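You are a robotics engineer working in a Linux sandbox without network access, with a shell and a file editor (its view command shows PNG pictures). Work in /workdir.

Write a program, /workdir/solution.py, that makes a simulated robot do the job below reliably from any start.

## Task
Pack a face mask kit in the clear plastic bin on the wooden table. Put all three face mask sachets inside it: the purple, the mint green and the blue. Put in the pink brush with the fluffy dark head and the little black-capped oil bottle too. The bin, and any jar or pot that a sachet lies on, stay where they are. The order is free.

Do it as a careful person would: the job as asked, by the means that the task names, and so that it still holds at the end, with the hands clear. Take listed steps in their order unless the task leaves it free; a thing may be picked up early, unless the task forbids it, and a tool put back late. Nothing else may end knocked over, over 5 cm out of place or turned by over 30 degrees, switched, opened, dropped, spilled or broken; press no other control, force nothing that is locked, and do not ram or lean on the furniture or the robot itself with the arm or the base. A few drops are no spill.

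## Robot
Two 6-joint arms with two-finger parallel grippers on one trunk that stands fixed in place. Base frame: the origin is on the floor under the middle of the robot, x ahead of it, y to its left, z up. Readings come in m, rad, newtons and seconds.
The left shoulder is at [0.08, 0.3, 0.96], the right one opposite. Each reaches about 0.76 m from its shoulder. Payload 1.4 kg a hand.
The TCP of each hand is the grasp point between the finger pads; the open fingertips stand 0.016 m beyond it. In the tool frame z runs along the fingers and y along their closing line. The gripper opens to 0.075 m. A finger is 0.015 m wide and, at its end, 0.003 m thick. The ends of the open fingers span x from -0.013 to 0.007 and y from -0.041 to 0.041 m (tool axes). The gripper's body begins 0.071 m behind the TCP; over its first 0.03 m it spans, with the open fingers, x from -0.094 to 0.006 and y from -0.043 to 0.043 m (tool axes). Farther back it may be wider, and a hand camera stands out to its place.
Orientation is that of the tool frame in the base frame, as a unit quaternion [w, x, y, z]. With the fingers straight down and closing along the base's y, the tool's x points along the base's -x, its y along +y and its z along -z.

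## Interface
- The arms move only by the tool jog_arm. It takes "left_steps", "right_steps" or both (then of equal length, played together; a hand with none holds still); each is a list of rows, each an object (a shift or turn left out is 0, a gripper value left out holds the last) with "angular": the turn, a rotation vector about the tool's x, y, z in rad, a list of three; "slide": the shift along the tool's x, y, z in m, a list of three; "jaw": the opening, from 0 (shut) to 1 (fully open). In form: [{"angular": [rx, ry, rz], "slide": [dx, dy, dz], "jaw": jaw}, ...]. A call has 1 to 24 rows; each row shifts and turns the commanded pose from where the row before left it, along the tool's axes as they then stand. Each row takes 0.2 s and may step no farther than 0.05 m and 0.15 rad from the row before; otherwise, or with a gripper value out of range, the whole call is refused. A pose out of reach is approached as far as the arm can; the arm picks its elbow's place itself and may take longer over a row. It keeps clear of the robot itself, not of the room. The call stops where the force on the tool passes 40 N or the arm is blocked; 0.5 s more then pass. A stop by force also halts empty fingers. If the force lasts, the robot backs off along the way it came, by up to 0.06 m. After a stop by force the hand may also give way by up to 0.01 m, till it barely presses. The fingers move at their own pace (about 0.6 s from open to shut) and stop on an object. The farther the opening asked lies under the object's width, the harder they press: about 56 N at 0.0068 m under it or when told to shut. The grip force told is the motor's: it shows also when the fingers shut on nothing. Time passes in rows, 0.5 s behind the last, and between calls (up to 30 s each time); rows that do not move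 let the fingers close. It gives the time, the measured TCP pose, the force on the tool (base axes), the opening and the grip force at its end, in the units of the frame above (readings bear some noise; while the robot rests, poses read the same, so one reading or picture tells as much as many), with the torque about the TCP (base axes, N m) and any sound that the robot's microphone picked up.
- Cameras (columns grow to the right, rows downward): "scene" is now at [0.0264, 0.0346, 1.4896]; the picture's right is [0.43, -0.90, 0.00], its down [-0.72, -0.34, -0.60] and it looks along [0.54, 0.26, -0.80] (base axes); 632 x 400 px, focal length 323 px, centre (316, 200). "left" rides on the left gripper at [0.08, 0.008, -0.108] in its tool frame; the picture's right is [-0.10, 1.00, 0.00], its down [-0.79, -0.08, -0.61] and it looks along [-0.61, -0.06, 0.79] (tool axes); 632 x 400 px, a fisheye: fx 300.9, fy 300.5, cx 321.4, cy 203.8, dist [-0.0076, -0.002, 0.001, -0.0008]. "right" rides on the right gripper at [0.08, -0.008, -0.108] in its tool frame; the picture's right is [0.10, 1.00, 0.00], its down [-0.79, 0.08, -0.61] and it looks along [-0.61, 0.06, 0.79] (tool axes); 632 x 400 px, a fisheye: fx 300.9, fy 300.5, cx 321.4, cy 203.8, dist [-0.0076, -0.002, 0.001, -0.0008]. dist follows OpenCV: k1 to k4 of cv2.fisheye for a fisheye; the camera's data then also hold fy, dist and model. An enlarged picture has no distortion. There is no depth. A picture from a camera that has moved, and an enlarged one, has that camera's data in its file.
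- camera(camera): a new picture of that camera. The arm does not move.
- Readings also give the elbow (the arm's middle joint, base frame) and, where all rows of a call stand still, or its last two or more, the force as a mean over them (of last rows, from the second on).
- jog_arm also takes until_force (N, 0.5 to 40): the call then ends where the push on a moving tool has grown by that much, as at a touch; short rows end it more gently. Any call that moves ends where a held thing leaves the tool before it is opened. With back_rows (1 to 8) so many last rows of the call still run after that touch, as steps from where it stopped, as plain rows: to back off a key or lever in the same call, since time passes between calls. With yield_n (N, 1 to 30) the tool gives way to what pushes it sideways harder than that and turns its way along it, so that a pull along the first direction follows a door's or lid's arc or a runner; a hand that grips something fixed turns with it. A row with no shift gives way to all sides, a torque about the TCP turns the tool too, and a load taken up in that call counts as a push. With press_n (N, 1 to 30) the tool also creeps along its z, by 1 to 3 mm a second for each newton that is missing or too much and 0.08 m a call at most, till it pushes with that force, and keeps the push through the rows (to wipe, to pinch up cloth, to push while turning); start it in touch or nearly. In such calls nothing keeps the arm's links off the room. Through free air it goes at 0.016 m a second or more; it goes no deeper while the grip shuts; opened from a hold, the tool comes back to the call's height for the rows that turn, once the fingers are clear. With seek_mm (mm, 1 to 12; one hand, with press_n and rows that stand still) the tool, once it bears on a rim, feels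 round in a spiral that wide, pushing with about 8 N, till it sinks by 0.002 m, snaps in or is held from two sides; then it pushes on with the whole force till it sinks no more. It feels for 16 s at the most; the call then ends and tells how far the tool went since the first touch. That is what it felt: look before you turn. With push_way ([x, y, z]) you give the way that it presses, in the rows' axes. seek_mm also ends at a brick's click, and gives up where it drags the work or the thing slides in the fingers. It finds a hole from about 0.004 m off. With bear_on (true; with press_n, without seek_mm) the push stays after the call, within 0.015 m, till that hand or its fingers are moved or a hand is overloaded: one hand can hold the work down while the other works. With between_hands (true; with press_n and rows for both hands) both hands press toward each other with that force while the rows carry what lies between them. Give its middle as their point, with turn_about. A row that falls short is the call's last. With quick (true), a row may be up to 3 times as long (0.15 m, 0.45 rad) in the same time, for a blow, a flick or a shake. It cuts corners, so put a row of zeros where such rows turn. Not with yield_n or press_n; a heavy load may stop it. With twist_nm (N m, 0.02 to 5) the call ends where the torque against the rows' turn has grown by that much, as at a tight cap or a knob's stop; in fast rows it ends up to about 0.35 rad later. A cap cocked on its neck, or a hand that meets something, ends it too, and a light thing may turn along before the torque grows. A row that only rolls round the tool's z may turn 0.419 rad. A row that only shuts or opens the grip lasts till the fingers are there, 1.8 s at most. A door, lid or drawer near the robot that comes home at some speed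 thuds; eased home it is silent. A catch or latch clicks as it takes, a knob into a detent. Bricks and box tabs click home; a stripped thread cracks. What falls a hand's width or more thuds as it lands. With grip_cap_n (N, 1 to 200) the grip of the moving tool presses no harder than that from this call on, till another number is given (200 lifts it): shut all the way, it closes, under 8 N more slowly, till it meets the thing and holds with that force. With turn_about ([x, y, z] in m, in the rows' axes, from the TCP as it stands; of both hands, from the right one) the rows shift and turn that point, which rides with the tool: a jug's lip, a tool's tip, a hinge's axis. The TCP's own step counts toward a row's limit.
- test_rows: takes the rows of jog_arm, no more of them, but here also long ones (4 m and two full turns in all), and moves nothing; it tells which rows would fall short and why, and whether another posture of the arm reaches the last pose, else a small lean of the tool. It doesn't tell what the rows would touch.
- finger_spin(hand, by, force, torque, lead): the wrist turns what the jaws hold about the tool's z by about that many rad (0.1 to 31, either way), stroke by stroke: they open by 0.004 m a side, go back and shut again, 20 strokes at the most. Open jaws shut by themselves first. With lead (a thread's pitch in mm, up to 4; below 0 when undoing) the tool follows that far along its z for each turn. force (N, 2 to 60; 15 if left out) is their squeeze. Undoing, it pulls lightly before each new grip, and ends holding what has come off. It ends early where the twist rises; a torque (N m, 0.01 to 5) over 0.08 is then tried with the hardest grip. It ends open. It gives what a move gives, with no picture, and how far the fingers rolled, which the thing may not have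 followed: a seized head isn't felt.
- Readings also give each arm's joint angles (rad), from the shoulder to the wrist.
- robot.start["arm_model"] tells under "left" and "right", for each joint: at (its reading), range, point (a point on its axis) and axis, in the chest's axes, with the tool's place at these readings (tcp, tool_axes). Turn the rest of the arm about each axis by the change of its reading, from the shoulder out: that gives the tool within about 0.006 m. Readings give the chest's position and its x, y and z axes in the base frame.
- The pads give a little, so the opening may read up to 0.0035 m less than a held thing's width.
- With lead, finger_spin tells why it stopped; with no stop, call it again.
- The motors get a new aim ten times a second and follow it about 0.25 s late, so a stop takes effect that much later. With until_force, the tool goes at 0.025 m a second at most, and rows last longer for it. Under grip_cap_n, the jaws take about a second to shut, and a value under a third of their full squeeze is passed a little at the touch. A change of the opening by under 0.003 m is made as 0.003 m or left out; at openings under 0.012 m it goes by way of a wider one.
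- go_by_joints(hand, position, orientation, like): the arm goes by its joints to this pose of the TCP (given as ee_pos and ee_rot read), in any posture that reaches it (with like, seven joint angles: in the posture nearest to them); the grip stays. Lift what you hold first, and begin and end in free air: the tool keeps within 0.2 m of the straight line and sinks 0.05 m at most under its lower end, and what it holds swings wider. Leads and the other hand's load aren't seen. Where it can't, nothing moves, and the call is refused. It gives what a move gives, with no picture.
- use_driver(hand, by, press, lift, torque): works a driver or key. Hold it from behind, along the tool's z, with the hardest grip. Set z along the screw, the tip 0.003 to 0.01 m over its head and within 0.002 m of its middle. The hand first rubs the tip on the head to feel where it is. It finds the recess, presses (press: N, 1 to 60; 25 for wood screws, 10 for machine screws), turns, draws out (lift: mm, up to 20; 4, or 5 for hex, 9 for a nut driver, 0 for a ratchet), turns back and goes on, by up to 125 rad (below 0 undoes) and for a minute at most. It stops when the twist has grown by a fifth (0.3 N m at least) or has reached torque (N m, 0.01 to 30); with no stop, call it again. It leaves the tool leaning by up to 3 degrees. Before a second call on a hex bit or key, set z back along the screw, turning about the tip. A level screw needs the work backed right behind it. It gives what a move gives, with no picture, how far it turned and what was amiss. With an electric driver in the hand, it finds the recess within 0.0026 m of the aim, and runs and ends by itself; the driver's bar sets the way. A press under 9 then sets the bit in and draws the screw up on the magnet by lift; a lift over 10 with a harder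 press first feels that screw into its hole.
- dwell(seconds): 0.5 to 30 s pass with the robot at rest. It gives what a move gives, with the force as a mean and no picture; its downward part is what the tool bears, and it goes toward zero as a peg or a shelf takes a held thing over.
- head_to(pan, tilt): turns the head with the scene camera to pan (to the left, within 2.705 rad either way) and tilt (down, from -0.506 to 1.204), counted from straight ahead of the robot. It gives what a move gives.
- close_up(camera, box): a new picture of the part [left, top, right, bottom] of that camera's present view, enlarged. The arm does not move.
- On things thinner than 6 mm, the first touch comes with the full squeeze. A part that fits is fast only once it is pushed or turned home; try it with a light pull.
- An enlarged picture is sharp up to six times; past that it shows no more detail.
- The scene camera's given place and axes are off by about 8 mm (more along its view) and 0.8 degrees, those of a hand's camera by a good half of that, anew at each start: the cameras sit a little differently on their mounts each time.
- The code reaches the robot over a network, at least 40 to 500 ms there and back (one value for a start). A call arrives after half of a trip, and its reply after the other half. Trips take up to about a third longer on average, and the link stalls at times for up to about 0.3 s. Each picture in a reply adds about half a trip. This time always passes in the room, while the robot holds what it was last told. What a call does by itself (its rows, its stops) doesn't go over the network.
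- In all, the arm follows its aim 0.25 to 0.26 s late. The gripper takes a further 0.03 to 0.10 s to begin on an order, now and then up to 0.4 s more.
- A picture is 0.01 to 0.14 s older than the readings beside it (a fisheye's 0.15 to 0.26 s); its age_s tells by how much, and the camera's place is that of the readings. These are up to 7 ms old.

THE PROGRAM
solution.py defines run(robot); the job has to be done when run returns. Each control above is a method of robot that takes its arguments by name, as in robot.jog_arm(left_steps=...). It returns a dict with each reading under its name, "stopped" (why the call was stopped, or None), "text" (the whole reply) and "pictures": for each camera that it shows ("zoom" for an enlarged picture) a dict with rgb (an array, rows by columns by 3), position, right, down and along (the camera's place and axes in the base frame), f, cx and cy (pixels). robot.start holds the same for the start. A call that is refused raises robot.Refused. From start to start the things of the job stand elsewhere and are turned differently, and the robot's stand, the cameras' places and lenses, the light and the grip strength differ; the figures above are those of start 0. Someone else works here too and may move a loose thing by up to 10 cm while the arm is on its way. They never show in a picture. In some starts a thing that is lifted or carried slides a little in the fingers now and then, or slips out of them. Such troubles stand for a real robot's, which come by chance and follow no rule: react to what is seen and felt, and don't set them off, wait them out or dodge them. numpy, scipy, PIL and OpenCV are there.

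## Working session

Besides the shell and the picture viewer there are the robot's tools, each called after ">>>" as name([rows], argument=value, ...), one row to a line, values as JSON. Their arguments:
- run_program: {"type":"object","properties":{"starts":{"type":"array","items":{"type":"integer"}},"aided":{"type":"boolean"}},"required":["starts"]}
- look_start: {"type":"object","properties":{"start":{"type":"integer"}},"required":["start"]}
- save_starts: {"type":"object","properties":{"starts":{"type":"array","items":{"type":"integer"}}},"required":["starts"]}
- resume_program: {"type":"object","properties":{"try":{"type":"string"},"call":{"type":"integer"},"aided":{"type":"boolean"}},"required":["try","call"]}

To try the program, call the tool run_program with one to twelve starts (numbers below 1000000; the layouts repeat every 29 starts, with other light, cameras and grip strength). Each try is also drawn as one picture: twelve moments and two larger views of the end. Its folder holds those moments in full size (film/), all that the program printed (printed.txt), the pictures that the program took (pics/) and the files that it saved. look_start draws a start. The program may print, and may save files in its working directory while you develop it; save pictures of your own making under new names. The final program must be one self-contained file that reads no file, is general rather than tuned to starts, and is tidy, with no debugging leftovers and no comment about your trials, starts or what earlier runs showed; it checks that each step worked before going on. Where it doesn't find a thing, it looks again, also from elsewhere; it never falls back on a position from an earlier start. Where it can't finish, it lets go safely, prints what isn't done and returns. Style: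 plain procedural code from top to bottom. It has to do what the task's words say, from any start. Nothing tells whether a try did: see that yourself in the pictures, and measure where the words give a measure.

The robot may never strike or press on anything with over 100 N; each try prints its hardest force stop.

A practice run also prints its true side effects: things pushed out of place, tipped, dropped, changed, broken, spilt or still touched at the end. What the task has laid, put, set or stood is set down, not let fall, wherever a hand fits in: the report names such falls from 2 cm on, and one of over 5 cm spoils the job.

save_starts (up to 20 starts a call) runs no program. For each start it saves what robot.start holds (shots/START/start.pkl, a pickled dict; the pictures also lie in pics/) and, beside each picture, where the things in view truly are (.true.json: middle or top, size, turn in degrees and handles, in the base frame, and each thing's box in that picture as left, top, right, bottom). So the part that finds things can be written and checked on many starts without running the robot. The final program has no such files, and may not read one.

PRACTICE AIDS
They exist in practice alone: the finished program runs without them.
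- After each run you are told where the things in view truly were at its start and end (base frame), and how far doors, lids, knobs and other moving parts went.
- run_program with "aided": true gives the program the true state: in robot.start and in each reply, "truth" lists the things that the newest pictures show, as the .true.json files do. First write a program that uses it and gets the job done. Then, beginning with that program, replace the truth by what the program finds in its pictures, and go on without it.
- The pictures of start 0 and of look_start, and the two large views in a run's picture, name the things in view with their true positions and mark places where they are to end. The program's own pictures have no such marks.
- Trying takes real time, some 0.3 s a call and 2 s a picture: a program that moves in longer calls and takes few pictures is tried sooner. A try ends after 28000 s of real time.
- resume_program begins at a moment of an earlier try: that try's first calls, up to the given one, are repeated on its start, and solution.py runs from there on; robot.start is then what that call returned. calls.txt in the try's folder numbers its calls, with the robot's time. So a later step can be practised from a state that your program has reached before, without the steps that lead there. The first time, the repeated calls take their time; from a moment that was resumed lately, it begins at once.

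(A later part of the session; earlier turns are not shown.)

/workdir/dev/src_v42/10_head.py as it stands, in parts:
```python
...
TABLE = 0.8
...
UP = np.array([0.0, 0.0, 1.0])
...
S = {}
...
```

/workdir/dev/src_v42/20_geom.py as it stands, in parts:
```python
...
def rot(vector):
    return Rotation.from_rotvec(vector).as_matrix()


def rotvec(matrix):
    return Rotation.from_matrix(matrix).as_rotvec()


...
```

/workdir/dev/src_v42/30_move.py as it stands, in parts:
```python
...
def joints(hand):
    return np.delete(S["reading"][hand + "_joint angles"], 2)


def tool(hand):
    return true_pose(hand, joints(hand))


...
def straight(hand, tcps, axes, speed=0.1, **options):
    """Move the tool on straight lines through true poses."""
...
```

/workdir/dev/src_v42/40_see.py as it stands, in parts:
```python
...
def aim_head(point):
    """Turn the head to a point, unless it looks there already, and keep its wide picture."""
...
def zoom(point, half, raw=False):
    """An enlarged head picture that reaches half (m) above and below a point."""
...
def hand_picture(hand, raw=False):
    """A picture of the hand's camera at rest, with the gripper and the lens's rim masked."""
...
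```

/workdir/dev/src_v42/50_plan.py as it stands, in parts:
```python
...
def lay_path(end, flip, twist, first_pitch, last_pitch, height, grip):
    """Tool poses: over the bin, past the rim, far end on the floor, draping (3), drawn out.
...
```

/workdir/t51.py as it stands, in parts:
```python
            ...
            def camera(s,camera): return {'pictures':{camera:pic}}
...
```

```bash
cd /workdir && cat src/45_solids_see.py src/50_plan.py src/60_solids.py
```

```text
# ---------------------------------------------------------------- seeing the brush and the bottle

def marks(lengths, radius, first, last, count):
    """Points (along, sideways, towards the camera) on arcs round an axis; angles in degrees."""
    angles = np.radians(np.linspace(first, last, count))
    return np.array([[s, radius * np.sin(a), radius * np.cos(a)] for s in lengths for a in angles])


HANDLE, TUFT, BODY = np.linspace(-0.072, 0.0, 10), np.linspace(0.054, 0.076, 4), np.linspace(-0.038, 0.004, 6)
CAP_MARKS = (np.vstack([marks([0.027], 0.009, -90, 90, 7), marks([0.039], 0.009, 0, 330, 12)]),
             np.vstack([marks([0.021], 0.0155, -90, 90, 7), marks([0.044], 0.0155, 90, 270, 7)]))
# For each thing: a colour, its weight, points that have it and points that have not.
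TEMPLATES = {
    "brush": [("pink", 0.5, marks(HANDLE, 0.007, -35, 35, 3), marks(HANDLE, 0.0105, -90, 90, 2)),
              ("pink", 0.2, marks([-0.083, -0.08, 0.002, 0.005], 0.002, 0, 0, 1),
               marks([-0.096, -0.093, 0.013, 0.016], 0.002, 0, 0, 1)),
              ("tuft", 0.3, marks(TUFT, 0.012, -50, 50, 3), marks([0.02, 0.03, -0.11, -0.13], 0.008, -20, 20, 2))],
    "bottle": [("black", 0.5, *CAP_MARKS),
               ("glass", 0.3, marks(BODY, 0.013, -90, 90, 5), marks(BODY, 0.0205, -90, 90, 2)),
               ("glass", 0.2, marks([-0.038], 0.012, -70, 70, 7), marks([-0.046], 0.02, -70, 70, 7))],
    "cap": [("black", 1.0, *CAP_MARKS)]}


def add_solid_colours(cam):
    """Give a picture maps, from 0 to 1, of the colours of the brush and the bottle."""
    def around(image):
        small = cv2.resize(image.clip(0, 255).astype(np.uint8), None, fx=0.25, fy=0.25, interpolation=cv2.INTER_AREA)
        typical = cv2.medianBlur(cv2.dilate(small, np.ones((5, 5), np.uint8)), 31)
        return cv2.resize(typical, image.shape[::-1]).astype(np.float32)

    def ramp(value, low, high):
        return np.clip((value - low) / (high - low), 0, 1).astype(np.float32)

    light = cam["light"] / (around(cam["light"]) + 1)
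    red, blue = cam["tint"][..., 0], cam["tint"][..., 1]

    cam["pink"] = ramp(red, 0.19, 0.27) * ramp(red, 0.6, 0.5) * ramp(np.abs(blue - PINK[1]), 0.24, 0.14) \
        * ramp(light, 0.3, 0.45)
    cam["tuft"] = ramp(light, 0.62, 0.45) * ramp(red, 0.0, 0.1) * ramp(blue, -0.35, -0.2)
    cam["black"] = ramp(light, 0.56, 0.4) * ramp(red, 0.2, 0.1)
    cam["glass"] = ramp(blue + np.maximum(around(-500 * blue) / 500, 0.2), 0.04, 0.09)


def likeness(cam, name, middles, axes):
    """From about 0 to 1: how well the picture shows the brush or the bottle at each of these poses."""
    side = np.cross(axes, middles - cam["position"]) + 1e-9
    side /= np.linalg.norm(side, axis=1, keepdims=True)
    front = np.cross(axes, side)
    if name != "brush":
        front *= np.sign(((cam["position"] - middles) * axes).sum(1))[:, None]
    frames = np.stack([axes, side, front], 1)
    score = 0
    for colour, weight, *groups in TEMPLATES[name]:
        for sign, points in zip((1, -1), groups):
            pixels = project(cam, middles[:, None] + points @ frames)
            seen = read_at(cam["free"], pixels) > 0
            values = np.where(seen, read_at(cam[colour], pixels), 0.5)
            score = score + sign * weight * np.average(values, 1, np.where(seen, 1.0, 0.4))
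    return score


def resting(name, x, y, yaw, rest, standing):
    """Middles and axes of the brush or the bottle as it rests on a surface."""
    if standing:
        return np.stack([x, y, 0 * x + rest + BOTTLE_HEIGHT / 2], -1), 0 * heading(yaw) + UP
    height, slope = (0.01, 0.065) if name == "brush" else (BOTTLE_RADIUS, 0.0)
    return np.stack([x, y, 0 * x + rest + height], -1), heading(yaw) + slope * UP


def fit_solid(cam, name, guess, rest):
    """Fit the brush or the bottle near a guess (middle, axis): its likeness and its pose."""
    middle, axis = guess
    standing = axis[2] > 0.7
    pose = np.array([middle[0], middle[1], np.arctan2(axis[1], axis[0])])
    steps = np.array(list(itertools.product(range(-4, 5), range(-4, 5), [0] if standing else range(-3, 4))), float)
    for size in (0.003, 0.001):
        trials = pose + steps * [size, size, 15 * size]
        score = likeness(cam, name, *resting(name, *trials.T, rest, standing))
        pose = trials[score > score.max() - 0.02].mean(0)
    return score.max(), resting(name, *pose, rest, standing)


def solid_guesses(cam, name):
    """Poses in which a pink patch could be the brush's handle, or a black one the bottle's cap."""
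    mask = opened(cam["pink" if name == "brush" else "black"] * cam["free"] > 0.5, 2)
    for pixels in blobs(cv2.morphologyEx(mask, cv2.MORPH_CLOSE, np.ones((5, 5))), 30):
        points = on_plane(cam, pixels, TABLE + 0.012)
        x, y, _ = points.mean(0)
        axis = np.linalg.svd(points - points.mean(0), full_matrices=False)[2][0]
        length = np.ptp(points @ axis)
        if name == "brush" and 0.03 < length < 0.2:
            yaw = np.repeat(np.arctan2(axis[1], axis[0]) + np.array([0, np.pi]), 17)
            out = np.tile(np.linspace(0.0, 0.08, 17), 2)
            yield resting(name, x + out * np.cos(yaw), y + out * np.sin(yaw), yaw, TABLE, False)
        elif name == "bottle" and 0.015 < length < 0.08:
            yaw = np.radians(np.arange(0, 360, 10))
            yield resting(name, x - 0.0325 * np.cos(yaw), y - 0.0325 * np.sin(yaw), yaw, TABLE, False)
            cap = on_plane(cam, pixels.mean(0)[None], TABLE + 0.074)
            yield resting(name, cap[:, 0], cap[:, 1], yaw[:1], TABLE, True)


def on_wood(cam, point):
    """Whether the table's top shows round a point."""
    ring = project(cam, np.r_[point[:2], TABLE] + 0.04 * heading(np.linspace(0, 2 * np.pi, 24)))
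    return (np.linalg.norm(read_at(cam["tint"], ring) - WOOD, axis=1) < 0.17).mean() > 0.3


def behind_jar(cam, point):
    """Whether a jar or the pot stands in the line of sight to a point."""
    sight = np.linspace(point, cam["position"], 150)
    return obstacle_distance(sight, [name for name in S["things"] if not name.endswith("support")]).min() < -0.005


def see_on_table(cam, name):
    """The best sighting of the brush or the bottle on the table: its likeness and its pose."""
    add_solid_colours(cam)
    sightings = [(0.0, None)]
    for middles, axes in solid_guesses(cam, name):
        score = likeness(cam, name, middles, axes)
        middle, axis = middles[score.argmax()], axes[score.argmax()]
        if score.max() > 0.25 and in_reach(middle) and on_wood(cam, middle) and not behind_jar(cam, middle):
            sightings.append(fit_solid(cam, name, (middle, axis), TABLE))
    return max(sightings, key=lambda sighting: sighting[0])


def see_in_bin(cam, name):
    """The brush or the bottle in the bin, where it was meant to go or else anywhere: its likeness and its pose."""
    add_solid_colours(cam)
    template, half = ("brush", 0.065) if name == "brush" else ("cap", 0.035)
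    meant = S["meant"][name]
    score, pose = fit_solid(cam, template, meant, stack_top())
    if score > (0.7 if name == "brush" else 0.5) and in_bin(pose[0]):
        return score, pose
    grid = np.dstack(np.meshgrid(np.arange(-0.092, 0.093, 0.004), np.arange(-0.06, 0.061, 0.004))).reshape(-1, 2)
    x, y, _ = placed(grid, *S["things"]["bin"], 0).T
    ways = [(yaw, False) for yaw in np.radians(range(0, 360, 6))] + [(0.0, True)] * (name == "bottle")
    sightings = []
    for yaw, standing in ways:
        middles, axes = resting(name, x, y, 0 * x + yaw, stack_top(), standing)
        inside = in_bin(middles + half * axes) & in_bin(middles - half * axes)
        score = likeness(cam, template, middles[inside], axes[inside])
        score += 0.35 * axes[0] @ meant[1] if name == "bottle" else 0
        sightings.append((score.max(), (middles[inside][score.argmax()], axes[0])))
    return fit_solid(cam, template, max(sightings, key=lambda sighting: sighting[0])[1], stack_top())


# ---------------------------------------------------------------- planning for sachets

PINCH_DEPTH = 0.015      # from the sachet's edge to the TCP
PINCH_GAP = 0.034
RELEASE_GAP = 0.016
FREE_LENGTH = 2 * SACHET_HALF[0] - PINCH_DEPTH
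DROOP = 0.6


def pinch_axes(skew, sign):
    """Tool axes in the frame (along, across, face) of the sachet's held end."""
    z = heading(skew)
    return np.column_stack([np.cross(sign * UP, z), sign * UP, z])


def hanging(pitch):
    """Points (ahead, up) along a sachet that hangs from a pinch of this pitch."""
    t = (np.arange(8) + 0.5) / 8
    angle = pitch + (np.pi / 2 - pitch) * DROOP * (1 - (1 - t) ** 3)
    return np.cumsum(np.column_stack([np.cos(angle), -np.sin(angle)]), 0) * FREE_LENGTH / 8


def pick_path(sachet, end, pitch, grip):
    """Tool poses: above, before the edge, at the pinch, peeling off, lifted."""
    skew, sign, offset = grip
    level = frame(sachet[2] + end)
    axes = frame(sachet[2] + end, pitch) @ pinch_axes(skew, sign)
    pinch = np.array([sachet[0], sachet[1], sachet[3]]) + level @ [PINCH_DEPTH - SACHET_HALF[0], offset, 0.002]
    back = -0.05 * level @ heading(skew / 2)
    lifted = 0.018 * level[:, 0] + (0.035 - hanging(pitch)[-1, 1]) * UP
    tcp = pinch + np.array([back + 0.085 * UP, back, 0 * back, 0.006 * level[:, 0] + 0.05 * UP, lifted])
    return tcp, np.array([axes] * len(tcp))


def bottle_corner(end):
    """The signs (ahead, left) of the bin's corner in which the bottle stands, seen from one end; else zeros."""
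    if "bottle" in S["things"] and S["things"]["bottle"][1][2] > 0.7 and in_bin(S["things"]["bottle"][0]):
        x, y, yaw = S["things"]["bin"]
        return np.sign(local(S["things"]["bottle"][0], x, y, yaw + end))
    return np.zeros(2)


def lay_path(end, flip, twist, first_pitch, last_pitch, height, grip):
    """Tool poses: over the bin, past the rim, far end on the floor, draping (3), drawn out.

    The hanging end passes the rim twisted, which leaves it more room at both sides.
    """
    skew, sign, offset = grip
    x, y, yaw = S["things"]["bin"]
    floor = stack_top() + 0.003
    ahead, left = bottle_corner(end)
    shift, aside = np.interp(ahead, [-1, 0, 1], [0.013, 0.0, -0.017]), flip * offset - 0.002 * left
    tip = hanging(first_pitch)[-1]
    first = np.array([0.066 + shift - tip[0], floor - tip[1]])
    last = np.array([-0.052 + shift + 0.5 * (height - 0.035), floor + height])
    steps = [(0.035, twist, -tip[0], z - tip[1], first_pitch) for z in (BIN_TOP + 0.035, BIN_TOP - 0.022)]
    for t in (0.0, 1 / 3, 2 / 3, 1.0):
        u, z = first + (last - first) * [np.sin(t * np.pi / 2), t]
        steps.append((0.0, 0.0, u, z, first_pitch + (last_pitch - first_pitch) * t))
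    steps.append((0.0, 0.0, last[0] - 0.006, BIN_TOP + 0.04, last_pitch))
    held = np.diag([1.0, flip, flip]) @ pinch_axes(skew, sign)
    tcp = [[x, y, 0] + pivot * heading(yaw + end) + frame(yaw + end + turn) @ [u, aside, z]
           for pivot, turn, u, z, _ in steps]
    return np.array(tcp), np.array([frame(yaw + end + turn, pitch) @ held for _, turn, _, _, pitch in steps])


def best_lay(hand, grip):
    """The cheapest way to lay a sachet in this grip: its cost and its parameters."""
    def cheapest(ways, part):
        tcp, axes = map(np.array, zip(*[lay_path(*way, grip) for way in ways]))
        cost = tightness(*rate(hand, tcp[:, part], axes[:, part], RELEASE_GAP))
        cost += [1.5 * (flip < 0) + 0.5 * (abs(twist) < 0.6) + 0.3 * (first < 0.7) + 0.3 * abs(last - 1.15)
                 + 40 * (height - heights[0]) + 5 * (bottle_corner(end)[0] > 0)
                 for end, flip, twist, first, last, height in ways]
        return [(cost[i], ways[i]) for i in np.argsort(cost)]

    heights = (0.044, 0.056) if bottle_corner(0).any() else (0.032, 0.044, 0.056)
    drapes = cheapest(list(itertools.product((0, np.pi), (1, -1), [0.75], np.radians([35, 55]),
                                             np.radians([55, 66, 77]), heights)), slice(2, None))
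    ways = []
    for _, (end, flip, _, *drape) in drapes[:10]:
        ahead, left = bottle_corner(end)
        ways += [(end, flip, twist, *drape) for twist in (-0.75, 0.75, -0.45, 0.45) if ahead <= 0 or twist * left > 0]
    return cheapest(ways, slice(None))[0]


def draw_out_path(hand, tcp, axes, end):
    """Tool poses that go back from the release, as far as there is room, and up; so the sachet slips off low."""
    low = tcp + 0.003 * UP - np.arange(0.006, 0.025, 0.003)[:, None] * heading(S["things"]["bin"][2] + end)
    paths = np.stack([low, low * [1, 1, 0] + (BIN_TOP + 0.04) * UP], 1)
    room, _ = rate(hand, paths, np.broadcast_to(axes, paths.shape + (3,)), RELEASE_GAP)
    return paths[np.flatnonzero(room > 0.008).max(initial=0)], [axes, axes]


def plan_sachet(name, limit=np.inf):
    """The hand, the grip and the way of picking with which a sachet is best taken and laid."""
    sachet = S["things"][name]
    grips = list(itertools.product(np.radians([-45, -30, -15, 0, 15, 30, 45]), (1, -1),
                                   (-0.03, -0.015, 0.0, 0.015, 0.03)))
    picks = list(itertools.product((0, np.pi), np.radians([13, 19, 25, 31, 37, 43])))
    tcp, axes = map(np.array, zip(*[pick_path(sachet, *pick, grip) for grip in grips for pick in picks]))
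    effort = np.array([(skew / 0.7) ** 2 + 0.5 * (offset / 0.03) ** 2 + 1.2 * ((pitch - 0.22) / 0.4) ** 2
                       for skew, _, offset in grips for _, pitch in picks])
    options = []
    for hand in SIDE:
        room, margin = rate(hand, tcp, axes, PINCH_GAP, skip=(name, name + " support"))
        cost = (tightness(room, margin) + effort).reshape(len(grips), -1)
        options += [(row.min(), hand, grip, picks[row.argmin()]) for grip, row in zip(grips, cost)]
    best = (limit, None, None, None)
    for cost, hand, grip, pick in sorted(options, key=lambda option: option[0]):
        if cost + 0.4 >= best[0]:
            break
        best = min(best, (cost + best_lay(hand, grip)[0], hand, grip, pick), key=lambda option: option[0])
    return best


# ---------------------------------------------------------------- planning for the brush and the bottle

TAKE_GAP = {"brush": 0.04, "bottle": 0.058}
CAP = 0.036              # from the bottle's middle to the grip on its cap
CORNERS = np.array([[1, 1], [1, -1], [-1, 1], [-1, -1]]) * [0.077, 0.043]
CARRY = 0.125
TIP_ROOM = 0.014         # between the fingertips and the sachets, which crumple when they are pressed


def top_grip(yaw, lean, sign):
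    """Tool axes that point down, lean towards a heading and close across it."""
    z = heading(yaw) * np.sin(lean) - UP * np.cos(lean)
    y = sign * heading(yaw + np.pi / 2)
    return np.column_stack([np.cross(y, z), y, z])


def tip_depth(axes, gap):
    """How far the lowest corner of the fingertips lies below the TCP."""
    corners = np.array(list(itertools.product((-0.01, 0.007), (-gap / 2 - 0.003, gap / 2 + 0.003), (0.016,))))
    return -(corners @ axes[2]).min()


def take_path(name, yaw, tilt, grip):
    """Tool poses: far from the thing, nearer (2), at the grip, lifted. A tilt of the high ones eases the wrist."""
    lean, sign, shift = grip
    axes = top_grip(yaw, lean, sign)
    middle, axis = S["things"][name]
    tcp = middle + shift * axis + 0.003 * axes[:, 0]
    tcp[2] = max(tcp[2], TABLE + tip_depth(axes, TAKE_GAP[name]) + 0.0015)
    axes = rot(np.outer([1, 0, 0, 0, 1], [0, -tilt, 0])) @ axes
    return tcp - np.vstack([[[0.12], [0.06], [0.025], [0.0]] * axes[:4, :, 2], -CARRY * UP]), axes


def pose_in_bin(name, place, standing):
    """The middle and the axis of the brush or the bottle at a place (along, across, turn) in the bin."""
    x, y, _ = placed(place[..., :2], *S["things"]["bin"], 0).T
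    return resting(name, x, y, S["things"]["bin"][2] + place[..., 2], stack_top(), standing)


def set_down_path(load, place, roll):
    """Tool poses from high over a place in the bin down to the release."""
    yaw = S["things"]["bin"][2] + place[2]
    axes = rot(roll * heading(yaw)) @ top_grip(yaw, *load["grip"][:2])
    tcp = pose_in_bin(load["name"], place, load["standing"])[0] - axes @ load["offset"]
    tcp[2] = max(tcp[2] + 0.001 * (1 if stack_top() > BIN_FLOOR else -1),
                 stack_top() + tip_depth(axes, load["gap"]) + TIP_ROOM)
    outward = placed(place[:2], 0, 0, S["things"]["bin"][2], 0)
    tcp = tcp + [rise * UP - inward * outward for rise, inward in ((CARRY, 0.12), (0.06, 0.1), (0.027, 0.03), (0, 0))]
    return tcp, np.array([axes] * len(tcp))


def solid_load(name, grip, tcp, axes):
    """The brush or the bottle as a tool at this pose holds it, and the opening that frees it."""
    middle, axis = S["things"][name]
    under = np.array([a + t * (b - a) - r * UP for a, b, r in capsules(name, (middle, axis)) for t in (0, 0.5, 1)])
    standing = axis[2] > 0.7
    return {"name": name, "grip": grip, "standing": standing, "offset": (middle - tcp) @ axes * [1, 0, 1],
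            "points": (under - tcp) @ axes, "gap": 0.025 if name == "brush" else 0.031 if standing else 0.045}


def corner_places():
    """The bin's corners, each costed by how well the sachets are then laid beside the bottle."""
    pose, places = S["things"]["bottle"], []
    for corner in CORNERS:
        S["things"]["bottle"] = pose_in_bin("bottle", np.r_[corner, 0], True)
        cost = sum(plan_sachet(name, 8.0)[0] for name in TINTS if name in S["things"])
        cost += 8 * (obstacle_distance(S["things"]["bottle"][0] - 0.03 * UP, ("bin", "bottle"), 0.0) < BOTTLE_RADIUS)
        places += [(np.r_[corner - inset * np.sign(corner), turn], cost + 400 * inset)
                   for inset in (0.0, 0.004) for turn in np.radians(range(0, 360, 15))]
    S["things"]["bottle"] = pose
    least = min(cost for _, cost in places)
    return [(place, cost - least) for place, cost in places]


def bin_places(name):
    """Places in the bin, each with its cost: the corners for the standing bottle, else the roomiest ones."""
    if S["things"][name][1][2] > 0.7:
        return corner_places()
    grid = np.array(list(itertools.product(np.linspace(-0.045, 0.045, 7), np.linspace(-0.03, 0.03, 5),
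                                           np.radians(np.arange(0, 360, 10)))))
    room = np.min([obstacle_distance(a + t * (b - a), (name,), floor=0.0) - r
                   for a, b, r in capsules(name, pose_in_bin(name, grid, False)) for t in np.linspace(0, 1, 9)], 0)
    along, across = np.abs(grid[:, :2]).T
    cost = 3 * np.clip(1 - room / 0.016, 0, None) ** 2 + 6 * along
    cost += 6 * across if name == "brush" else 40 * np.abs(across - 0.02)
    return [(grid[i], cost[i]) for i in np.argsort(cost)[:24]]


def best_take(hand, name, grip):
    """The cheapest way in which this grip takes the thing: its cost, and its heading and tilt."""
    axis = S["things"][name][1]
    standing = axis[2] > 0.7
    yaws = np.radians(np.arange(0, 360, 15)) if standing else [np.arctan2(axis[1], axis[0])]
    ways = list(itertools.product(yaws, [0.0] if standing else [0.0, 0.2, 0.4]))
    tcp, axes = map(np.array, zip(*[take_path(name, *way, grip) for way in ways]))
    cost = tightness(*rate(hand, tcp, axes, TAKE_GAP[name], (name,), tips_free=not standing))
    cost += [2 * tilt for _, tilt in ways]
    return cost.min(), ways[cost.argmin()]


def best_set_down(hand, load, places):
    """The cheapest way to set a load down at one of these places: its cost, the place and the roll."""
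    rolls = [0.0] if load["standing"] else [0.0, 0.25, -0.25, 0.5, -0.5]
    ways = [(place, roll, cost + 2 * abs(roll)) for place, cost in places for roll in rolls]
    tcp, axes = map(np.array, zip(*[set_down_path(load, place, roll) for place, roll, _ in ways]))
    cost = tightness(*rate(hand, tcp, axes, load["gap"], (load["name"],), tips_free=not load["standing"]))
    cost += [way[2] for way in ways]
    return cost.min(), *ways[cost.argmin()][:2]


def plan_solid(name, places):
    """The hand and the grip (lean, sign, shift) with which the brush or the bottle best gets to a place."""
    standing = S["things"][name][1][2] > 0.7
    leans = np.radians([0, 15, 30, 42, 55] if standing else [0, 15, -15, 28, -28, 40, -40])
    shifts = [0.0, -0.02, -0.04] if name == "brush" else [CAP if standing else 0.0]
    best = (np.inf, None, None)
    for shift, lean, sign, hand in itertools.product(shifts, leans, (1, -1), SIDE):
        grip, cost = (lean, sign, shift), 1.5 * abs(lean) + 50 * (shifts[0] - shift)
        if cost < best[0]:
            take_cost, way = best_take(hand, name, grip)
            cost += take_cost
        if cost < best[0]:
            tcp, axes = take_path(name, *way, grip)
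            cost += best_set_down(hand, solid_load(name, grip, tcp[3], axes[3]), places)[0]
        if cost < best[0]:
            best = (cost, hand, grip)
    return best
```

```bash
cd /workdir && cat src/65_survey.py src/70_job.py
```

```text
# ---------------------------------------------------------------- looking for the things

# Where the head looks in turn, from the middle of the work.
LOOKOUTS = np.array([[0.0, 0.0, 0.0], [0.0, -0.33, 0.0], [0.0, 0.33, 0.0], [-0.15, 0.0, 0.0], [0.25, 0.0, 0.0]])
SURE = 0.88              # a likeness that needs no second look


def in_bin(point, margin=0.0):
    return rect_distance(*local(point, *S["things"]["bin"]), *BIN_RIM) < margin


def first_look():
    """Find the sachets, turning the head about if need be, and calibrate the head camera on three views of them."""
    sightings = {}
    for spot in S["middle"] + LOOKOUTS:
        aim_head(spot)
        view = S["view"]
        for name in TINTS:
            found = None if name in sightings else find_sachet(name, view, raw=True)
            if found:
                sightings[name] = [found]
        if len(sightings) == len(TINTS):
            break
    if not sightings:
        raise Failed("no sachet was found")
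    S["middle"][1] = np.mean([seen[0][0][1] for seen in sightings.values()])
    for spot in S["middle"] + LOOKOUTS[1:3]:
        aim_head(spot)
        for name, seen in sightings.items():
            first = seen[0][0]
            close = zoom(first[[0, 1, 3]], 0.11, raw=True)
            pose, share, edges = fit_sachet(close, name, first, 0.1)
            if share > 0.6 and np.linalg.norm((pose - first)[:2]) < 0.03:
                seen.append((pose, close, edges))
    calibrate_head(sightings)


def place_sachet(name, view):
    """Note where a sachet lies in this view, and on what."""
    if name in S["taken"] and floor_change(S["taken"].pop(name), (S["things"]["bin"], S["bin view"])) > 0.3:
        S["packed"].add(name)
        return True
    if name in S["things"]:
        pose, share, _ = fit_sachet(view, name, S["things"][name], 1e-4)
        if share > 0.6 and np.linalg.norm((pose - S["things"][name])[:2]) < 0.005:
            return True
    found = find_sachet(name, view)
    if found is None:
        return False
    rough, close, _ = found
    height = min(SACHET_HEIGHTS + (TABLE + SACHET_THICK / 2,), key=lambda z: abs(z - rough[3]))
    x, y, _ = on_plane(close, project(close, rough[[0, 1, 3]]), height)
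    S["things"][name] = pose = fit_sachet(close, name, np.array([x, y, rough[2], height]), 1e-4)[0]
    support = S["things"].get(name + " support")
    if pose[3] > TABLE + 0.02 and (support is None or np.linalg.norm(support[:2] - pose[:2]) > 0.03):
        S["things"][name + " support"] = pose[[0, 1, 3]] - 0.003 * UP
    return True


def place_solid(name, view):
    """Note where the brush or the bottle is; an unsure sighting on the table gives way to one in the bin."""
    score, pose = see_on_table(view, name)
    if 0.5 < score < SURE:
        score, pose = see_on_table(closer(view, pose[0], 0.12), name)
    outside = score > 0.75 and not in_bin(pose[0], 0.06 * (name in S["packed"]))
    if name in S["taken"] and (outside or name not in S["packed"]):
        bin_score, bin_pose = see_in_bin(S["bin view"], name)
        if bin_score > (score - 0.15 if outside and score > SURE else 0.4):
            S["things"][name] = bin_pose
            S["packed"].add(name)
            return True
    if outside:
        S["things"][name] = pose
        S["packed"].discard(name)
    return outside or name in S["packed"]


def place_bin(view):
    """Note where the bin is, and keep a close picture of it."""
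    found = measure_bin(S["things"]["bin"]) if "bin" in S["things"] else None
    found = found or find_bin(view)
    if found:
        for name in S["packed"] & S["things"].keys():
            middle, axis = S["things"][name]
            S["things"][name] = middle + (found[0] - S["things"]["bin"]) * [1, 1, 0], axis
        S["things"]["bin"], S["bin view"] = found
    return bool(found)


def place_thing(name, view):
    return (place_sachet if name in TINTS else place_solid)(name, view)


def survey(names):
    """Look with the head camera where the bin and these things are now, and forget those that are not found."""
    bin_found, missing = False, names
    for spot in S["middle"] + LOOKOUTS:
        aim_head(spot)
        view = zoom(spot, 0.28)
        bin_found = bin_found or place_bin(view)
        if bin_found:
            missing = [name for name in missing if not place_thing(name, view)]
            if not missing:
                break
    if not bin_found:
        raise Failed("the bin was not found")
    for name in missing:
        S["things"].pop(name, None)


def search_by_hand(name):
    """Look with the hand cameras, from several sides, for a thing that the head camera does not find."""
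    found = False
    for hand in SIDE:
        postures = viewing_postures(hand, S["middle"] + LOOKOUTS + 0.05 * UP, 10, np.random.default_rng(0))
        while postures and not found:
            swing_to_nearest(hand, postures)
            found = place_thing(name, hand_picture(hand))
        park(hand)
    return found


def floor_change(before, after):
    """The share of the bin's floor whose colour differs between two (pose, picture) pairs of the bin."""
    grid = np.dstack(np.meshgrid(np.linspace(-0.06, 0.06, 25), np.linspace(-0.04, 0.04, 17)))
    first, second = [read_at(cv2.blur(cam["tint"], (5, 5)), project(cam, placed(grid, *pose, stack_top())))
                     for pose, cam in (before, after)]
    return (np.linalg.norm(first - second, axis=2) > 0.09).mean()


def still_there(name, place, seen):
    """Fail on a thing that is not seen at its place, unless a survey since the last such doubt found it there."""
    if not seen and np.linalg.norm(S["doubted"].pop(name, np.inf) - place[:2]) > 0.005:
        S["doubted"][name] = place[:2]
        raise Failed(f"the {KIT.get(name, name)} is not seen where it was")
    return seen


def check_bin():
    """Check that a corner and a side of the bin still show where they were; the arm may hide the others."""
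    pose = S["things"]["bin"]
    aim_head(S["middle"])
    close = zoom(np.r_[pose[:2], TABLE + 0.04], 0.15)
    rim, corners, foot = bin_lines(close, ridge_maps(close), pose)
    still_there("bin", pose, corners.max() > 0.6 and max(rim.max(), foot.max()) > 0.6)


# ---------------------------------------------------------------- taking and setting down

SACHET_SQUEEZE = 6.5
SOLID_SQUEEZE = 40.0
LEAST_WIDTH = {"brush": 0.007, "bottle": 0.014, **dict.fromkeys(TINTS, 0.0004)}


def shut(hand, squeeze):
    jog(hand, [{"jaw": 0.0}, {}, {}, {}], grip_cap_n=squeeze)


def holds(hand, name):
    return gap_of(hand) > LEAST_WIDTH[name] and S["reading"][hand + "_grip_force"] > 1.5


def check_hold(hand, name):
    if not holds(hand, name):
        raise Failed("the fingers are empty")


def carry(hand, load, tcp, axes):
    swing(hand, solve(hand, tcp, axes)[0], load)
    settle(hand, tcp, axes, 0.003)
    check_hold(hand, load["name"])


def withdraw(hand):
    """Let go, draw the hand back and up, and park it."""
    for _ in range(3):
        try:
            tcp, axes = tool(hand)
            if tcp[2] < 0.93 and np.abs(joints(hand) - PARK[hand]).max() > 0.2:
                set_gap(hand, gap_of(hand) + 0.012)
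                straight(hand, tcp - 0.035 * axes[:, 2] + np.array([[0.005], [0.08]]) * UP, [axes, axes], 0.06)
            return park(hand)
        except Failed as failure:
            print(f"{hand} arm: {failure}")


def take_sachet(name, hand, grip, pick):
    """Pinch a sachet by an end that overhangs its jar."""
    sachet = S["things"][name]
    set_gap(hand, PINCH_GAP)
    tcp, axes = pick_path(sachet, *pick, grip)
    swing(hand, solve(hand, tcp[0], axes[0])[0])
    cam = hand_picture(hand)
    seen, _, edges = fit_sachet(cam, name, sachet, 1e-4)
    near = np.linalg.norm((seen - sachet)[:3] * [1, 1, 0.08]) < 0.015
    if still_there(name, sachet, near and shows_corner(cam, seen, edges)):
        sachet = seen
    tcp, axes = pick_path(sachet, *pick, grip)
    straight(hand, tcp[1], axes[1])
    settle(hand, tcp[1], axes[1], 0.004)
    straight(hand, tcp[2], axes[2], 0.05)
    settle(hand, tcp[2], axes[2], 0.003)
    shut(hand, SACHET_SQUEEZE)
    check_hold(hand, name)
    at, turned = tool(hand)
    level = frame(sachet[2] + pick[0], pick[1])
    grip = (np.arctan2(*(level.T @ turned[:, 2])[1::-1]), grip[1], (at[:2] - sachet[:2]) @ level[:2, 1])
    return {"name": name, "grip": grip, "lift": (tcp[2:], axes[2:])}


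def lay_sachet(hand, load):
    """Lower a hanging sachet into the bin and drape it on the floor."""
    cost, way = best_lay(hand, load["grip"])
    if cost == np.inf:
        raise Failed("no way to lay it was found")
    tcp, axes = lay_path(*way, load["grip"])
    carry(hand, load, tcp[0], axes[0])
    check_bin()
    straight(hand, tcp[1], axes[1], 0.06)
    straight(hand, tcp[2], axes[2], 0.06)
    straight(hand, tcp[3:6], axes[3:6], 0.06)
    settle(hand, tcp[5], axes[5], 0.004)
    set_gap(hand, RELEASE_GAP)
    straight(hand, *draw_out_path(hand, tcp[5], axes[5], way[0]), 0.06)


def take_solid(name, hand, grip):
    """Grip the brush by its handle or the bottle by its cap."""
    set_gap(hand, TAKE_GAP[name])
    way = best_take(hand, name, grip)[1]
    tcp, axes = take_path(name, *way, grip)
    swing(hand, solve(hand, tcp[0], axes[0])[0])
    cam = hand_picture(hand)
    add_solid_colours(cam)
    middle, axis = S["things"][name]
    score, (seen, seen_axis) = fit_solid(cam, "cap" if axis[2] > 0.7 else name, (middle, axis), TABLE)
    ray = (seen - cam["position"]) / np.linalg.norm(seen - cam["position"])
    off = np.cross(ray, np.cross(seen - middle, ray))
    if still_there(name, middle, score > 0.6 and np.linalg.norm(off) < 0.013 and seen_axis @ axis > 0.985):
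        S["things"][name] = middle + 0.7 * off * [1, 1, 0], axis
        tcp, axes = take_path(name, *way, grip)
    near = 1 if name == "bottle" else 2
    straight(hand, tcp[near], axes[near], 0.08)
    settle(hand, tcp[near], axes[near])
    straight(hand, tcp[3], axes[3], 0.05)
    settle(hand, tcp[3], axes[3])
    shut(hand, SOLID_SQUEEZE)
    check_hold(hand, name)
    return dict(solid_load(name, grip, *tool(hand)), lift=(tcp[3:], axes[3:]))


def set_solid_down(hand, load):
    """Set the brush or the bottle down in the bin."""
    name = load["name"]
    cost, place, roll = best_set_down(hand, load, load["places"])
    if cost == np.inf:
        raise Failed("no way to set it down was found")
    S["meant"][name] = pose_in_bin(name, place, load["standing"])
    tcp, axes = set_down_path(load, place, roll)
    carry(hand, load, tcp[0], axes[0])
    check_bin()
    for i, within in ((1, 0.003), (2, 0.002)):
        straight(hand, tcp[i], axes[i], 0.06)
        settle(hand, tcp[i], axes[i], within)
    creep_down(hand, tcp[3])
    check_hold(hand, name)
    set_gap(hand, load["gap"])
    straight(hand, tcp[2::-2], axes[2::-2], 0.06)


def stand_aside(hand, load):
    """Raise a load and swing it out of the head camera's view of the bin."""
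    tcp, axes = tool(hand)
    straight(hand, tcp + max(load["lift"][0][-1, 2] + 0.02 - tcp[2], 0.01) * UP, axes, 0.06)
    swing(hand, np.r_[min(joints(hand)[0], -0.45), joints(hand)[1:]], load)


def deliver(hand, load):
    """Lift a load and bring it to its place. After a mishap, back away and try anew; in the end, put it back."""
    name, (tcp, axes) = load["name"], load["lift"]
    S["meant"][name] = S["things"].pop(name)
    S["taken"][name] = S["things"]["bin"], S["bin view"]
    straight(hand, tcp[1:], axes[1:], 0.07)
    for attempt in range(4):
        try:
            if attempt:
                stand_aside(hand, load)
                survey([])
            check_hold(hand, name)
            return lay_sachet(hand, load) if name in TINTS else set_solid_down(hand, load)
        except Failed:
            S["reading"] = S["robot"].dwell(seconds=1.0)
            if not holds(hand, name):
                raise
    stand_aside(hand, load)
    carry(hand, load, tcp[-1], axes[-1])
    straight(hand, tcp[-2::-1], axes[-2::-1], 0.05)
    raise Failed("it could not be brought to its place")


# ---------------------------------------------------------------- the job

def pack_solid(name):
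    places = bin_places(name)
    _, hand, grip = plan_solid(name, places)
    if hand is None:
        raise Failed("no way to take it was found")
    deliver(hand, dict(take_solid(name, hand, grip), places=places))
    park(hand)


def pack_sachet(name):
    _, hand, grip, pick = plan_sachet(name)
    if hand is None:
        raise Failed("no way to take it was found")
    deliver(hand, take_sachet(name, hand, grip, pick))
    park(hand)


def prepare():
    """Fold the arms away, find the things, and calibrate the cameras and the arms."""
    for hand in SIDE:
        tcp, axes = tool(hand)
        straight(hand, tcp + 0.09 * UP, axes, 0.2)
        park(hand)
    first_look()
    survey(KIT)
    for hand in SIDE:
        calibrate_arm(hand)
        park(hand)


def next_thing(tries):
    """What to pack next: a fallen bottle goes on top, and whatever keeps failing waits for the rest."""
    fallen = "bottle" in S["things"] and S["things"]["bottle"][1][2] < 0.7
    on_top = ("bottle", "brush") if fallen else ("brush",)
    left = [name for name in KIT if name not in S["packed"] and tries[name] < 6]
    return min(left, key=lambda name: (tries[name] // 3, name in on_top), default=None)


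def pack_kit():
    """Look, pack the next thing that is not in the bin, and look again."""
    tries = dict.fromkeys(KIT, 0)
    while True:
        survey([name for name in KIT if name not in TINTS or name not in S["packed"]])
        name = next_thing(tries)
        while name and name not in S["things"]:
            if not search_by_hand(name):
                print(f"{KIT[name]}: not found")
                tries[name] += 3
            name = next_thing(tries)
        if name is None:
            return
        tries[name] += 1
        try:
            (pack_sachet if name in TINTS else pack_solid)(name)
        except Failed as failure:
            print(f"{KIT[name]}: {failure}")
            for hand in SIDE:
                withdraw(hand)


def run(robot):
    S.clear()
    S.update(robot=robot, reading=robot.start, things={}, taken={}, meant={}, doubted={}, packed=set(), cast={},
             middle=np.array([0.51, 0.18, TABLE]), head=None, head_fix=np.zeros(6),
             arm_fix={hand: np.zeros(15) for hand in SIDE}, views={hand: [] for hand in SIDE})
    try:
        prepare()
        pack_kit()
    except (Failed, robot.Refused) as failure:
        print(f"Stopped: {failure}")
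        for hand in SIDE:
            withdraw(hand)
    left_out = [KIT[name] for name in KIT if name not in S["packed"]]
    print("Not in the bin: " + ", ".join(left_out) if left_out else "The kit is packed.")
```

```bash
cd /workdir && ls -d */ | head -30; ls -d tries/* 2>/dev/null | wc -l; for d in $(ls -d tries/0[2-4]*_start* 2>/dev/null); do t=$(grep -hE "^(blue sachet|oil bottle|mint green sachet|purple sachet|brush|Stopped|Not in)" $d/printed.txt 2>/dev/null | tr '\n' ';'); [ -n "$t" ] && echo "$d: $t"; done | cut -c1-260 | tail -60; cat exp.sh; ls dev
```

```text
__pycache__/
dev/
pics/
runs/
shots/
src/
start0/
0
#!/bin/bash
# usage: exp.sh run_for_state experiment.py
cd /workdir; cat src/*.py > solution.py
python3 - "$1" >> solution.py <<'P'
import pickle,sys,numpy as np
St=pickle.load(open(f'runs/{sys.argv[1]}/log.pkl','rb'))[2]
np.set_printoptions(precision=8,floatmode='maxprec')
print('\nfrom numpy import array, float32\n_ST=',repr({k:St[k] for k in('arm_fix','head_fix','cast')}))
print('''
def restore(robot,things):
    S.clear()
    S.update(robot=robot, reading=robot.start, things=things, packed=set(), taken={}, meant={}, doubted={}, views={h: [] for h in SIDE}, middle=np.array([0.51,0.18,TABLE]), head=None, **_ST)
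    S["reading"]=robot.dwell(seconds=0.5)
def report(hand,label=''):
    p,A=tool(hand)
    note(label,'tcp',p,'z',A[:,2],'x',A[:,0],'gap',gap_of(hand))
    for t in S["reading"].get('truth',[]):
        if ('sachet' in t['name'] or 'bin' in t['name']) and np.linalg.norm(np.array(t['centre'])-p)<0.14:
            note('     ',t['name'][-6:],t['centre'],t.get('corners',(t.get('yaw'),t.get('tilt'))),t.get('top_z'))
''')
P
cat "$2" dev/wrap.py >> solution.py; python3 -m py_compile solution.py
base.py
data.py
e1.py
e2.py
e20.py
e20.tpl
e21.py
e21.tpl
e3.py
e3.tmpl
e30.py
e31.py
e32.py
e33.py
e34.py
e_lay.py
e_tmp.py
layouts.py
newbin.py
old_solids_see.py
peek.py
solution_v37.py
solution_v40.py
solution_v42.py
spy_lay.py
src_v16
src_v19
src_v23
src_v29
src_v33
src_v37
src_v40
src_v42
tmp_plan.py
vis0.py
wrap.py
```

```bash
cd /workdir && ls runs | wc -l; for d in $(ls -d runs/0[2-4]*_start* 2>/dev/null); do t=$(grep -hE "^(blue sachet|oil bottle|mint green sachet|purple sachet|brush|Stopped|Not in)" $d/printed.txt 2>/dev/null | tr '\n' ';'); [ -n "$t" ] && echo "$d: $t"; done | cut -c1-240 | tail -70; cat dev/wrap.py; cat dev/spy_lay.py
```

```text
184
runs/020_start3186: brush: it has been moved;brush: it has been moved;brush: it has been moved;brush: it has been moved;brush: it has been moved;brush: it has been moved;Not in the bin: brush;
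runs/020_start3217: oil bottle: it has been moved;oil bottle: it has been moved;oil bottle: it has been moved;oil bottle: it has been moved;oil bottle: it has been moved;oil bottle: it has been moved;Not in the bin: oil bottle;
runs/023_start5920: Not in the bin: mint green sachet, purple sachet, brush, oil bottle;
runs/023_start5950: brush: no way to take it was found;Not in the bin: oil bottle;
runs/023_start6010: Not in the bin: oil bottle;
runs/024_start8701: mint green sachet: stopped in row 12 (left hand): the held thing left the tool; the commanded pose is now the measured one;
runs/024_start8719: brush: the brush is not seen where it was;
runs/025_start9002: blue sachet: the blue sachet is not seen where it was;
runs/025_start9009: brush: the brush is not seen where it was;
runs/026_start8719: Not in the bin: blue sachet, oil bottle, mint green sachet, purple sachet, brush;
runs/026_start8990: Not in the bin: blue sachet, oil bottle, mint green sachet, purple sachet, brush;
runs/026_start8991: Not in the bin: blue sachet, oil bottle, mint green sachet, purple sachet, brush;
runs/026_start9017: Not in the bin: blue sachet, oil bottle, mint green sachet, purple sachet, brush;
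runs/027_start9299: brush: the brush is not seen where it was;
runs/027_start9306: oil bottle: the oil bottle is not seen where it was;
runs/029_start9314: oil bottle: stopped in row 8 (left hand): the held thing left the tool; the commanded pose is now the measured one;oil bottle: no way to take it was found;oil bottle: no way to take it was found;oil bottle: no way to tak
runs/029_start9318: blue sachet: the blue sachet is not seen where it was;mint green sachet: the mint green sachet is not seen where it was;
runs/029_start9320: purple sachet: the purple sachet is not seen where it was;brush: no way to take it was found;
runs/030_start9314: oil bottle: the oil bottle is not seen where it was;
runs/033_start9349: purple sachet: the purple sachet is not seen where it was;
runs/036_start9312: purple sachet: no way to take it was found;
runs/040_start9415: brush: the brush is not seen where it was;
runs/041_start9427: oil bottle: no way to take it was found;oil bottle: no way to take it was found;
runs/041_start9429: blue sachet: the blue sachet is not seen where it was;
runs/042_start9473: brush: the brush is not seen where it was;
runs/045_start9473: brush: the brush is not seen where it was;


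# ---- development only: log calls and truth
import pickle as _pickle, time as _time, traceback as _tb
_LOG=[]
VARIANTS=[]
_out=open('log.txt','w')
def note(*a):
    _out.write(' '.join((np.array2string(v,precision=4,suppress_small=True,max_line_width=400) if isinstance(v,np.ndarray) else f'{v:.4g}' if isinstance(v,float) else str(v)) for v in a)+'\n'); _out.flush()
class _Spy:
    def __init__(s,r): s._r=r; s.start=r.start; s.Refused=r.Refused; s.n=0; s.last={}
    def __getattr__(s,k):
        f=getattr(s._r,k)
        def g(**kw):
            r=f(**kw); s.n+=1
            st=[fr.name for fr in _tb.extract_stack()[:-1]]; st=st[st.index('run')+1:] if 'run' in st else st
            _LOG.append((s.n,k,'>'.join(st[-5:]),{a:b for a,b in r.items() if a not in('pictures','text')}))
            ex=[l for l in r['text'].split('\n') if not l.startswith(('left_','right_','clock','chest','head','left joints','right joints','taken')) and 'times; it has' not in l]
            if ex or r['stopped']: note(f'#{s.n}',k,'>'.join(st[-4:]),r.get('clock'),r['stopped'],ex)
            return r
        return g
def _trace(name,show=lambda a,r:r):
    f=globals().get(name)
    if f is None: return
    def g(*a,**k):
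        r=f(*a,**k); note(f'#{S["robot"].n}',name,[v for v in a if isinstance(v,str)],np.array2string(np.array(r),precision=4,suppress_small=True) if isinstance(r,(float,np.ndarray)) else _fmt(show(a,r))); return r
    globals()[name]=g
def _fmt(v):
    if isinstance(v,np.ndarray) and v.ndim>1: v=v.ravel()
    if isinstance(v,(tuple,list)): return '('+', '.join(map(_fmt,v))+')'
    if isinstance(v,dict): return '{'+', '.join(f'{k}:{_fmt(x)}' for k,x in v.items() if k not in('points',))+'}'
    if isinstance(v,np.ndarray): return np.array2string(v,precision=4,suppress_small=True,max_line_width=400) if v.size<20 else '[..]'
    return f'{v:.4g}' if isinstance(v,float) else str(v)
_trace('fit_arm',lambda a,r:(r,))
_trace('fit_sachet',lambda a,r:r[:2])
for _n in ('search_bin','see_on_table','see_in_bin','best_lay_','plan_sachet','plan_solid','floor_change','still_there','survey','make_way','overhang','held_pose','see_loose_sachet'): _trace(_n)
_trace('take_solid'); _trace('take_sachet')
def _finit(s,*a):
    Exception.__init__(s,*a); note(f'#{S["robot"].n} FAILED',*a,'in','>'.join([f.name for f in _tb.extract_stack()[:-1]][-4:]))
Failed.__init__=_finit
_run=run
def run(robot):
    spy=_Spy(robot); t=_time.process_time()
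    if VARIANTS:
        v=VARIANTS[int(abs(robot.start["pictures"]["scene"]["position"][2])*1e4)%len(VARIANTS)]; old=dict(KIT); KIT.clear(); KIT.update({k:old[k] for k in v}); print('order',v)
    try: _run(spy)
    except Exception: note(_tb.format_exc()); raise
    finally:
        note('cpu',_time.process_time()-t,'fix',_fmt(S.get('arm_fix')),_fmt(S.get('head_fix')))
        _pickle.dump((robot.start.get('truth'),_LOG,{k:v for k,v in S.items() if k in('arm_fix','head_fix','things','cast','packed')}),open('log.pkl','wb'))



def _rep(hand,label):
    r=S["robot"].camera(camera="scene"); p,A=tool(hand)
    note('REP',label,'tcp',p,'gap',gap_of(hand),'grip',S["reading"][hand+"_grip_force"],'F',np.array(S["reading"][hand+"_contact_force"]))
    for t in r.get('truth',[]):
        if 'sachet' in t['name'] and in_bin(np.array(t['centre']),0.02):
            note('REP     ',t['centre'],[c[2] for c in t.get('corners',[])],t.get('top_z'))
def lay_sachet(hand, load):
    cost, way = best_lay(hand, load["grip"])
    note('REP ====',load['name'],hand,_fmt(load['grip']),_fmt(way),cost)
    if cost == np.inf:
        raise Failed("no way to lay it was found")
    tcp, axes = lay_path(*way, load["grip"])
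    carry(hand, load, tcp[0], axes[0]); _rep(hand,'over')
    check_bin()
    straight(hand, tcp[1], axes[1], 0.06)
    straight(hand, tcp[2], axes[2], 0.06); _rep(hand,'touch')
    straight(hand, tcp[3:6], axes[3:6], 0.06)
    settle(hand, tcp[5], axes[5], 0.004); _rep(hand,'draped')
    set_gap(hand, RELEASE_GAP); _rep(hand,'open')
    P=draw_out_path(hand, tcp[5], axes[5], way[0]); note('REP back',np.linalg.norm((P[0][0]-tcp[5])[:2]))
    straight(hand, *P, 0.06); _rep(hand,'out')
```

```bash
cd /workdir && ls runs/024_start8701 runs/046* ; cat runs/024_start8701/printed.txt; grep -n -B3 -A12 "left the tool" runs/024_start8701/log.txt | cut -c1-250 | head -60; cat runs/046*/printed.txt
```

```text
runs/024_start8701:
calls.txt
film
film.png
log.pkl
log.txt
pics
printed.txt
solution.py

runs/046_start9473:
calls.txt
film
film.png
log.pkl
log.txt
pics
printed.txt
solution.py
mint green sachet: stopped in row 12 (left hand): the held thing left the tool; the commanded pose is now the measured one
The kit is packed.
73- [0.6467 0.3588 0.95  ]
74- [0.6587 0.3588 1.0384]], [..])}
75-#138 still_there ['bin'] True
76:#141 jog_arm lay_sachet>straight>follow>jog 292.5 stopped in row 12 (left hand): the held thing left the tool; the commanded pose is now the measured one ['stopped in row 12 (left hand): the held thing left the tool; the commanded pose is now the 
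77:#141 FAILED stopped in row 12 (left hand): the held thing left the tool; the commanded pose is now the measured one in lay_sachet>straight>follow>jog
78-#147 search_bin [] ([0.6213 0.1476 1.5128], [0.7876 0.8098 0.8506 0.9903])
79-#147 see_on_table ['bottle'] (0.7151, ([0.5904 0.2345 0.8415], [0. 0. 1.]))
80-#148 see_on_table ['bottle'] (0.719, ([0.5902 0.234  0.8415], [0. 0. 1.]))
81-#148 see_in_bin ['bottle'] (0.7833, ([0.5831 0.2311 0.8481], [0. 0. 1.]))
82-#148 floor_change [] 0.9976
83-#148 fit_sachet ['purple'] ([ 0.606  -0.0432  3.1426  0.856 ], 1)
84-#148 see_on_table ['brush'] (0.9485, ([0.4044 0.4899 0.81  ], [ 0.4638 -0.886   0.065 ]))
85-#148 survey [] ()
86-#148 plan_sachet ['purple'] (4.509, left, (-0.5236, 1, 0.03), (3.142, 0.2269))
87-#153 fit_sachet ['purple'] ([ 0.6044 -0.0481  3.144   0.856 ], 0.8913)
88-#153 still_there ['purple'] True
89-#158 take_sachet ['purple', 'left'] {name:purple, grip:(-0.5278, 1, 0.03048), lift:([[ 0.5403 -0.0182  0.858 ]
[0.00092889 0.00043359 0.00255736]
over tcp [0, -30, 244] mid [12, -12, 172] [[57, -31, 89], [-25, 44, 103], [44, -73, 237], [-38, 4, 251]] 
touch tcp [32, 4, 159] mid [50, 8, 87] [[25, 64, 18], [77, -43, 75], [47, 66, 84], [44, -57, 153]] 
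end tcp [-56, 0, 92] mid [28, 5, 33] [[87, -48, 21], [78, 65, 22], [-10, 62, 86], [-3, -51, 91]] [[20, 6, 26], [14, 3, 10]]
```

```bash
cd /workdir && cat > dev/e_look.py <<'E'

def snap(label):
    import PIL.Image as I
    b=S['things']['bin']
    aim_head(S['middle'])
    a=zoom(np.r_[b[:2],TABLE+0.08],0.15); h=hand_picture('right')
    r=S["robot"].camera(camera="scene")
    _pickle.dump((a,h,r['truth'],tool('right'),joints('right')),open(f'snap_{label}.pkl','wb'))
    I.fromarray(np.hstack([cv2.resize(a['rgb'],(632,400)),h['rgb']])).save(f'snap_{label}.png')
def run(robot):
    hand='right'
    restore(robot,{'bin':np.array([0.5758,-0.0511,2.8192]),'bottle':(np.array([0.483,-0.065,0.845]),UP)})
    S['packed']={'blue','mint','bottle'}
    way=(np.pi,1,0.75,0.9599,1.152,0.044); grip=(0.2631,-1,0.0003)
    tcp,axes=lay_path(*way,grip)
    snap('0')
    straight(hand, tcp[1], axes[1], 0.06); snap('1')
    straight(hand, (tcp[1]+tcp[2])/2, axes[1]@rot(0.5*rotvec(axes[1].T@axes[2])), 0.06); snap('2')
    straight(hand, tcp[2], axes[2], 0.06); snap('3')
E
./exp.sh 045_start9473 dev/e_look.py; tail -5 runs/042_start9473/calls.txt; sed -n 165,175p runs/042_start9473/calls.txt | cut -c1-200
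```

```text
215 404.9 s jog_arm
216 410.3 s jog_arm
217 410.5 s close_up
218 410.8 s close_up
219 412.0 s close_up
165 323.0 s jog_arm
166 326.2 s jog_arm
167 329.5 s jog_arm
168 330.4 s jog_arm
169 330.5 s close_up
170 332.7 s jog_arm
171 335.2 s jog_arm
172 338.5 s jog_arm
173 339.6 s jog_arm
174 342.0 s jog_arm
175 346.1 s jog_arm
```

>>> resume_program(try="042_start9473", call=169, aided=true)

```text
start 9473: the program ran to its end; ended at 349 s after 22 calls; force stops 0; side effects: mask pomegranate is still touched; picture: runs/047_start9473/film.png
truly, at the start (base frame, m): face mask sachet middle [0.66, -0.281, 0.855], turned -90.0 degrees; clear organiser bin middle [0.576, -0.05, 0.837], turned -109.0 degrees; face mask sachet middle [0.76, 0.129, 0.897], turned -90.0 degrees; face mask sachet middle [0.58, 0.179, 0.855], turned -90.0 degrees; makeup brush middle [0.438, 0.226, 0.816], turned -175.0 degrees; oil dropper bottle middle [0.47, -0.251, 0.84], turned -90.0 degrees; lid middle [0.47, -0.251, 0.874], turned -90.0 degrees; lid middle [0.58, 0.179, 0.848], turned -90.0 degrees; face cream jar middle [0.58, 0.179, 0.825], turned -90.0 degrees; lid middle [0.66, -0.281, 0.848], turned -90.0 degrees; clay mask jar middle [0.66, -0.281, 0.825], turned -90.0 degrees; cotton bud pot middle [0.76, 0.129, 0.847], turned -90.0 degrees
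truly, at the end (base frame, m): face mask sachet middle [0.632, -0.06, 0.885]; clear organiser bin middle [0.576, -0.049, 0.837], turned -109.0 degrees; face mask sachet middle [0.584, -0.053, 0.815]; face mask sachet middle [0.583, -0.054, 0.806]; makeup brush middle [0.438, 0.226, 0.816], turned -175.0 degrees; oil dropper bottle middle [0.485, -0.065, 0.845], turned -74.0 degrees; lid middle [0.478, -0.064, 0.878], turned -74.0 degrees; lid middle [0.58, 0.179, 0.848], turned -91.0 degrees; cotton bud pot middle [0.76, 0.129, 0.847], turned -90.0 degrees; face cream jar middle [0.58, 0.179, 0.825], turned -91.0 degrees
```

```bash
cd /workdir && python3 -c "
from PIL import Image
import numpy as np
Image.fromarray(np.vstack([np.array(Image.open(f'runs/047_start9473/snap_{i}.png')) for i in range(4)])).save('m.png')"
```

```text
(no output)
```

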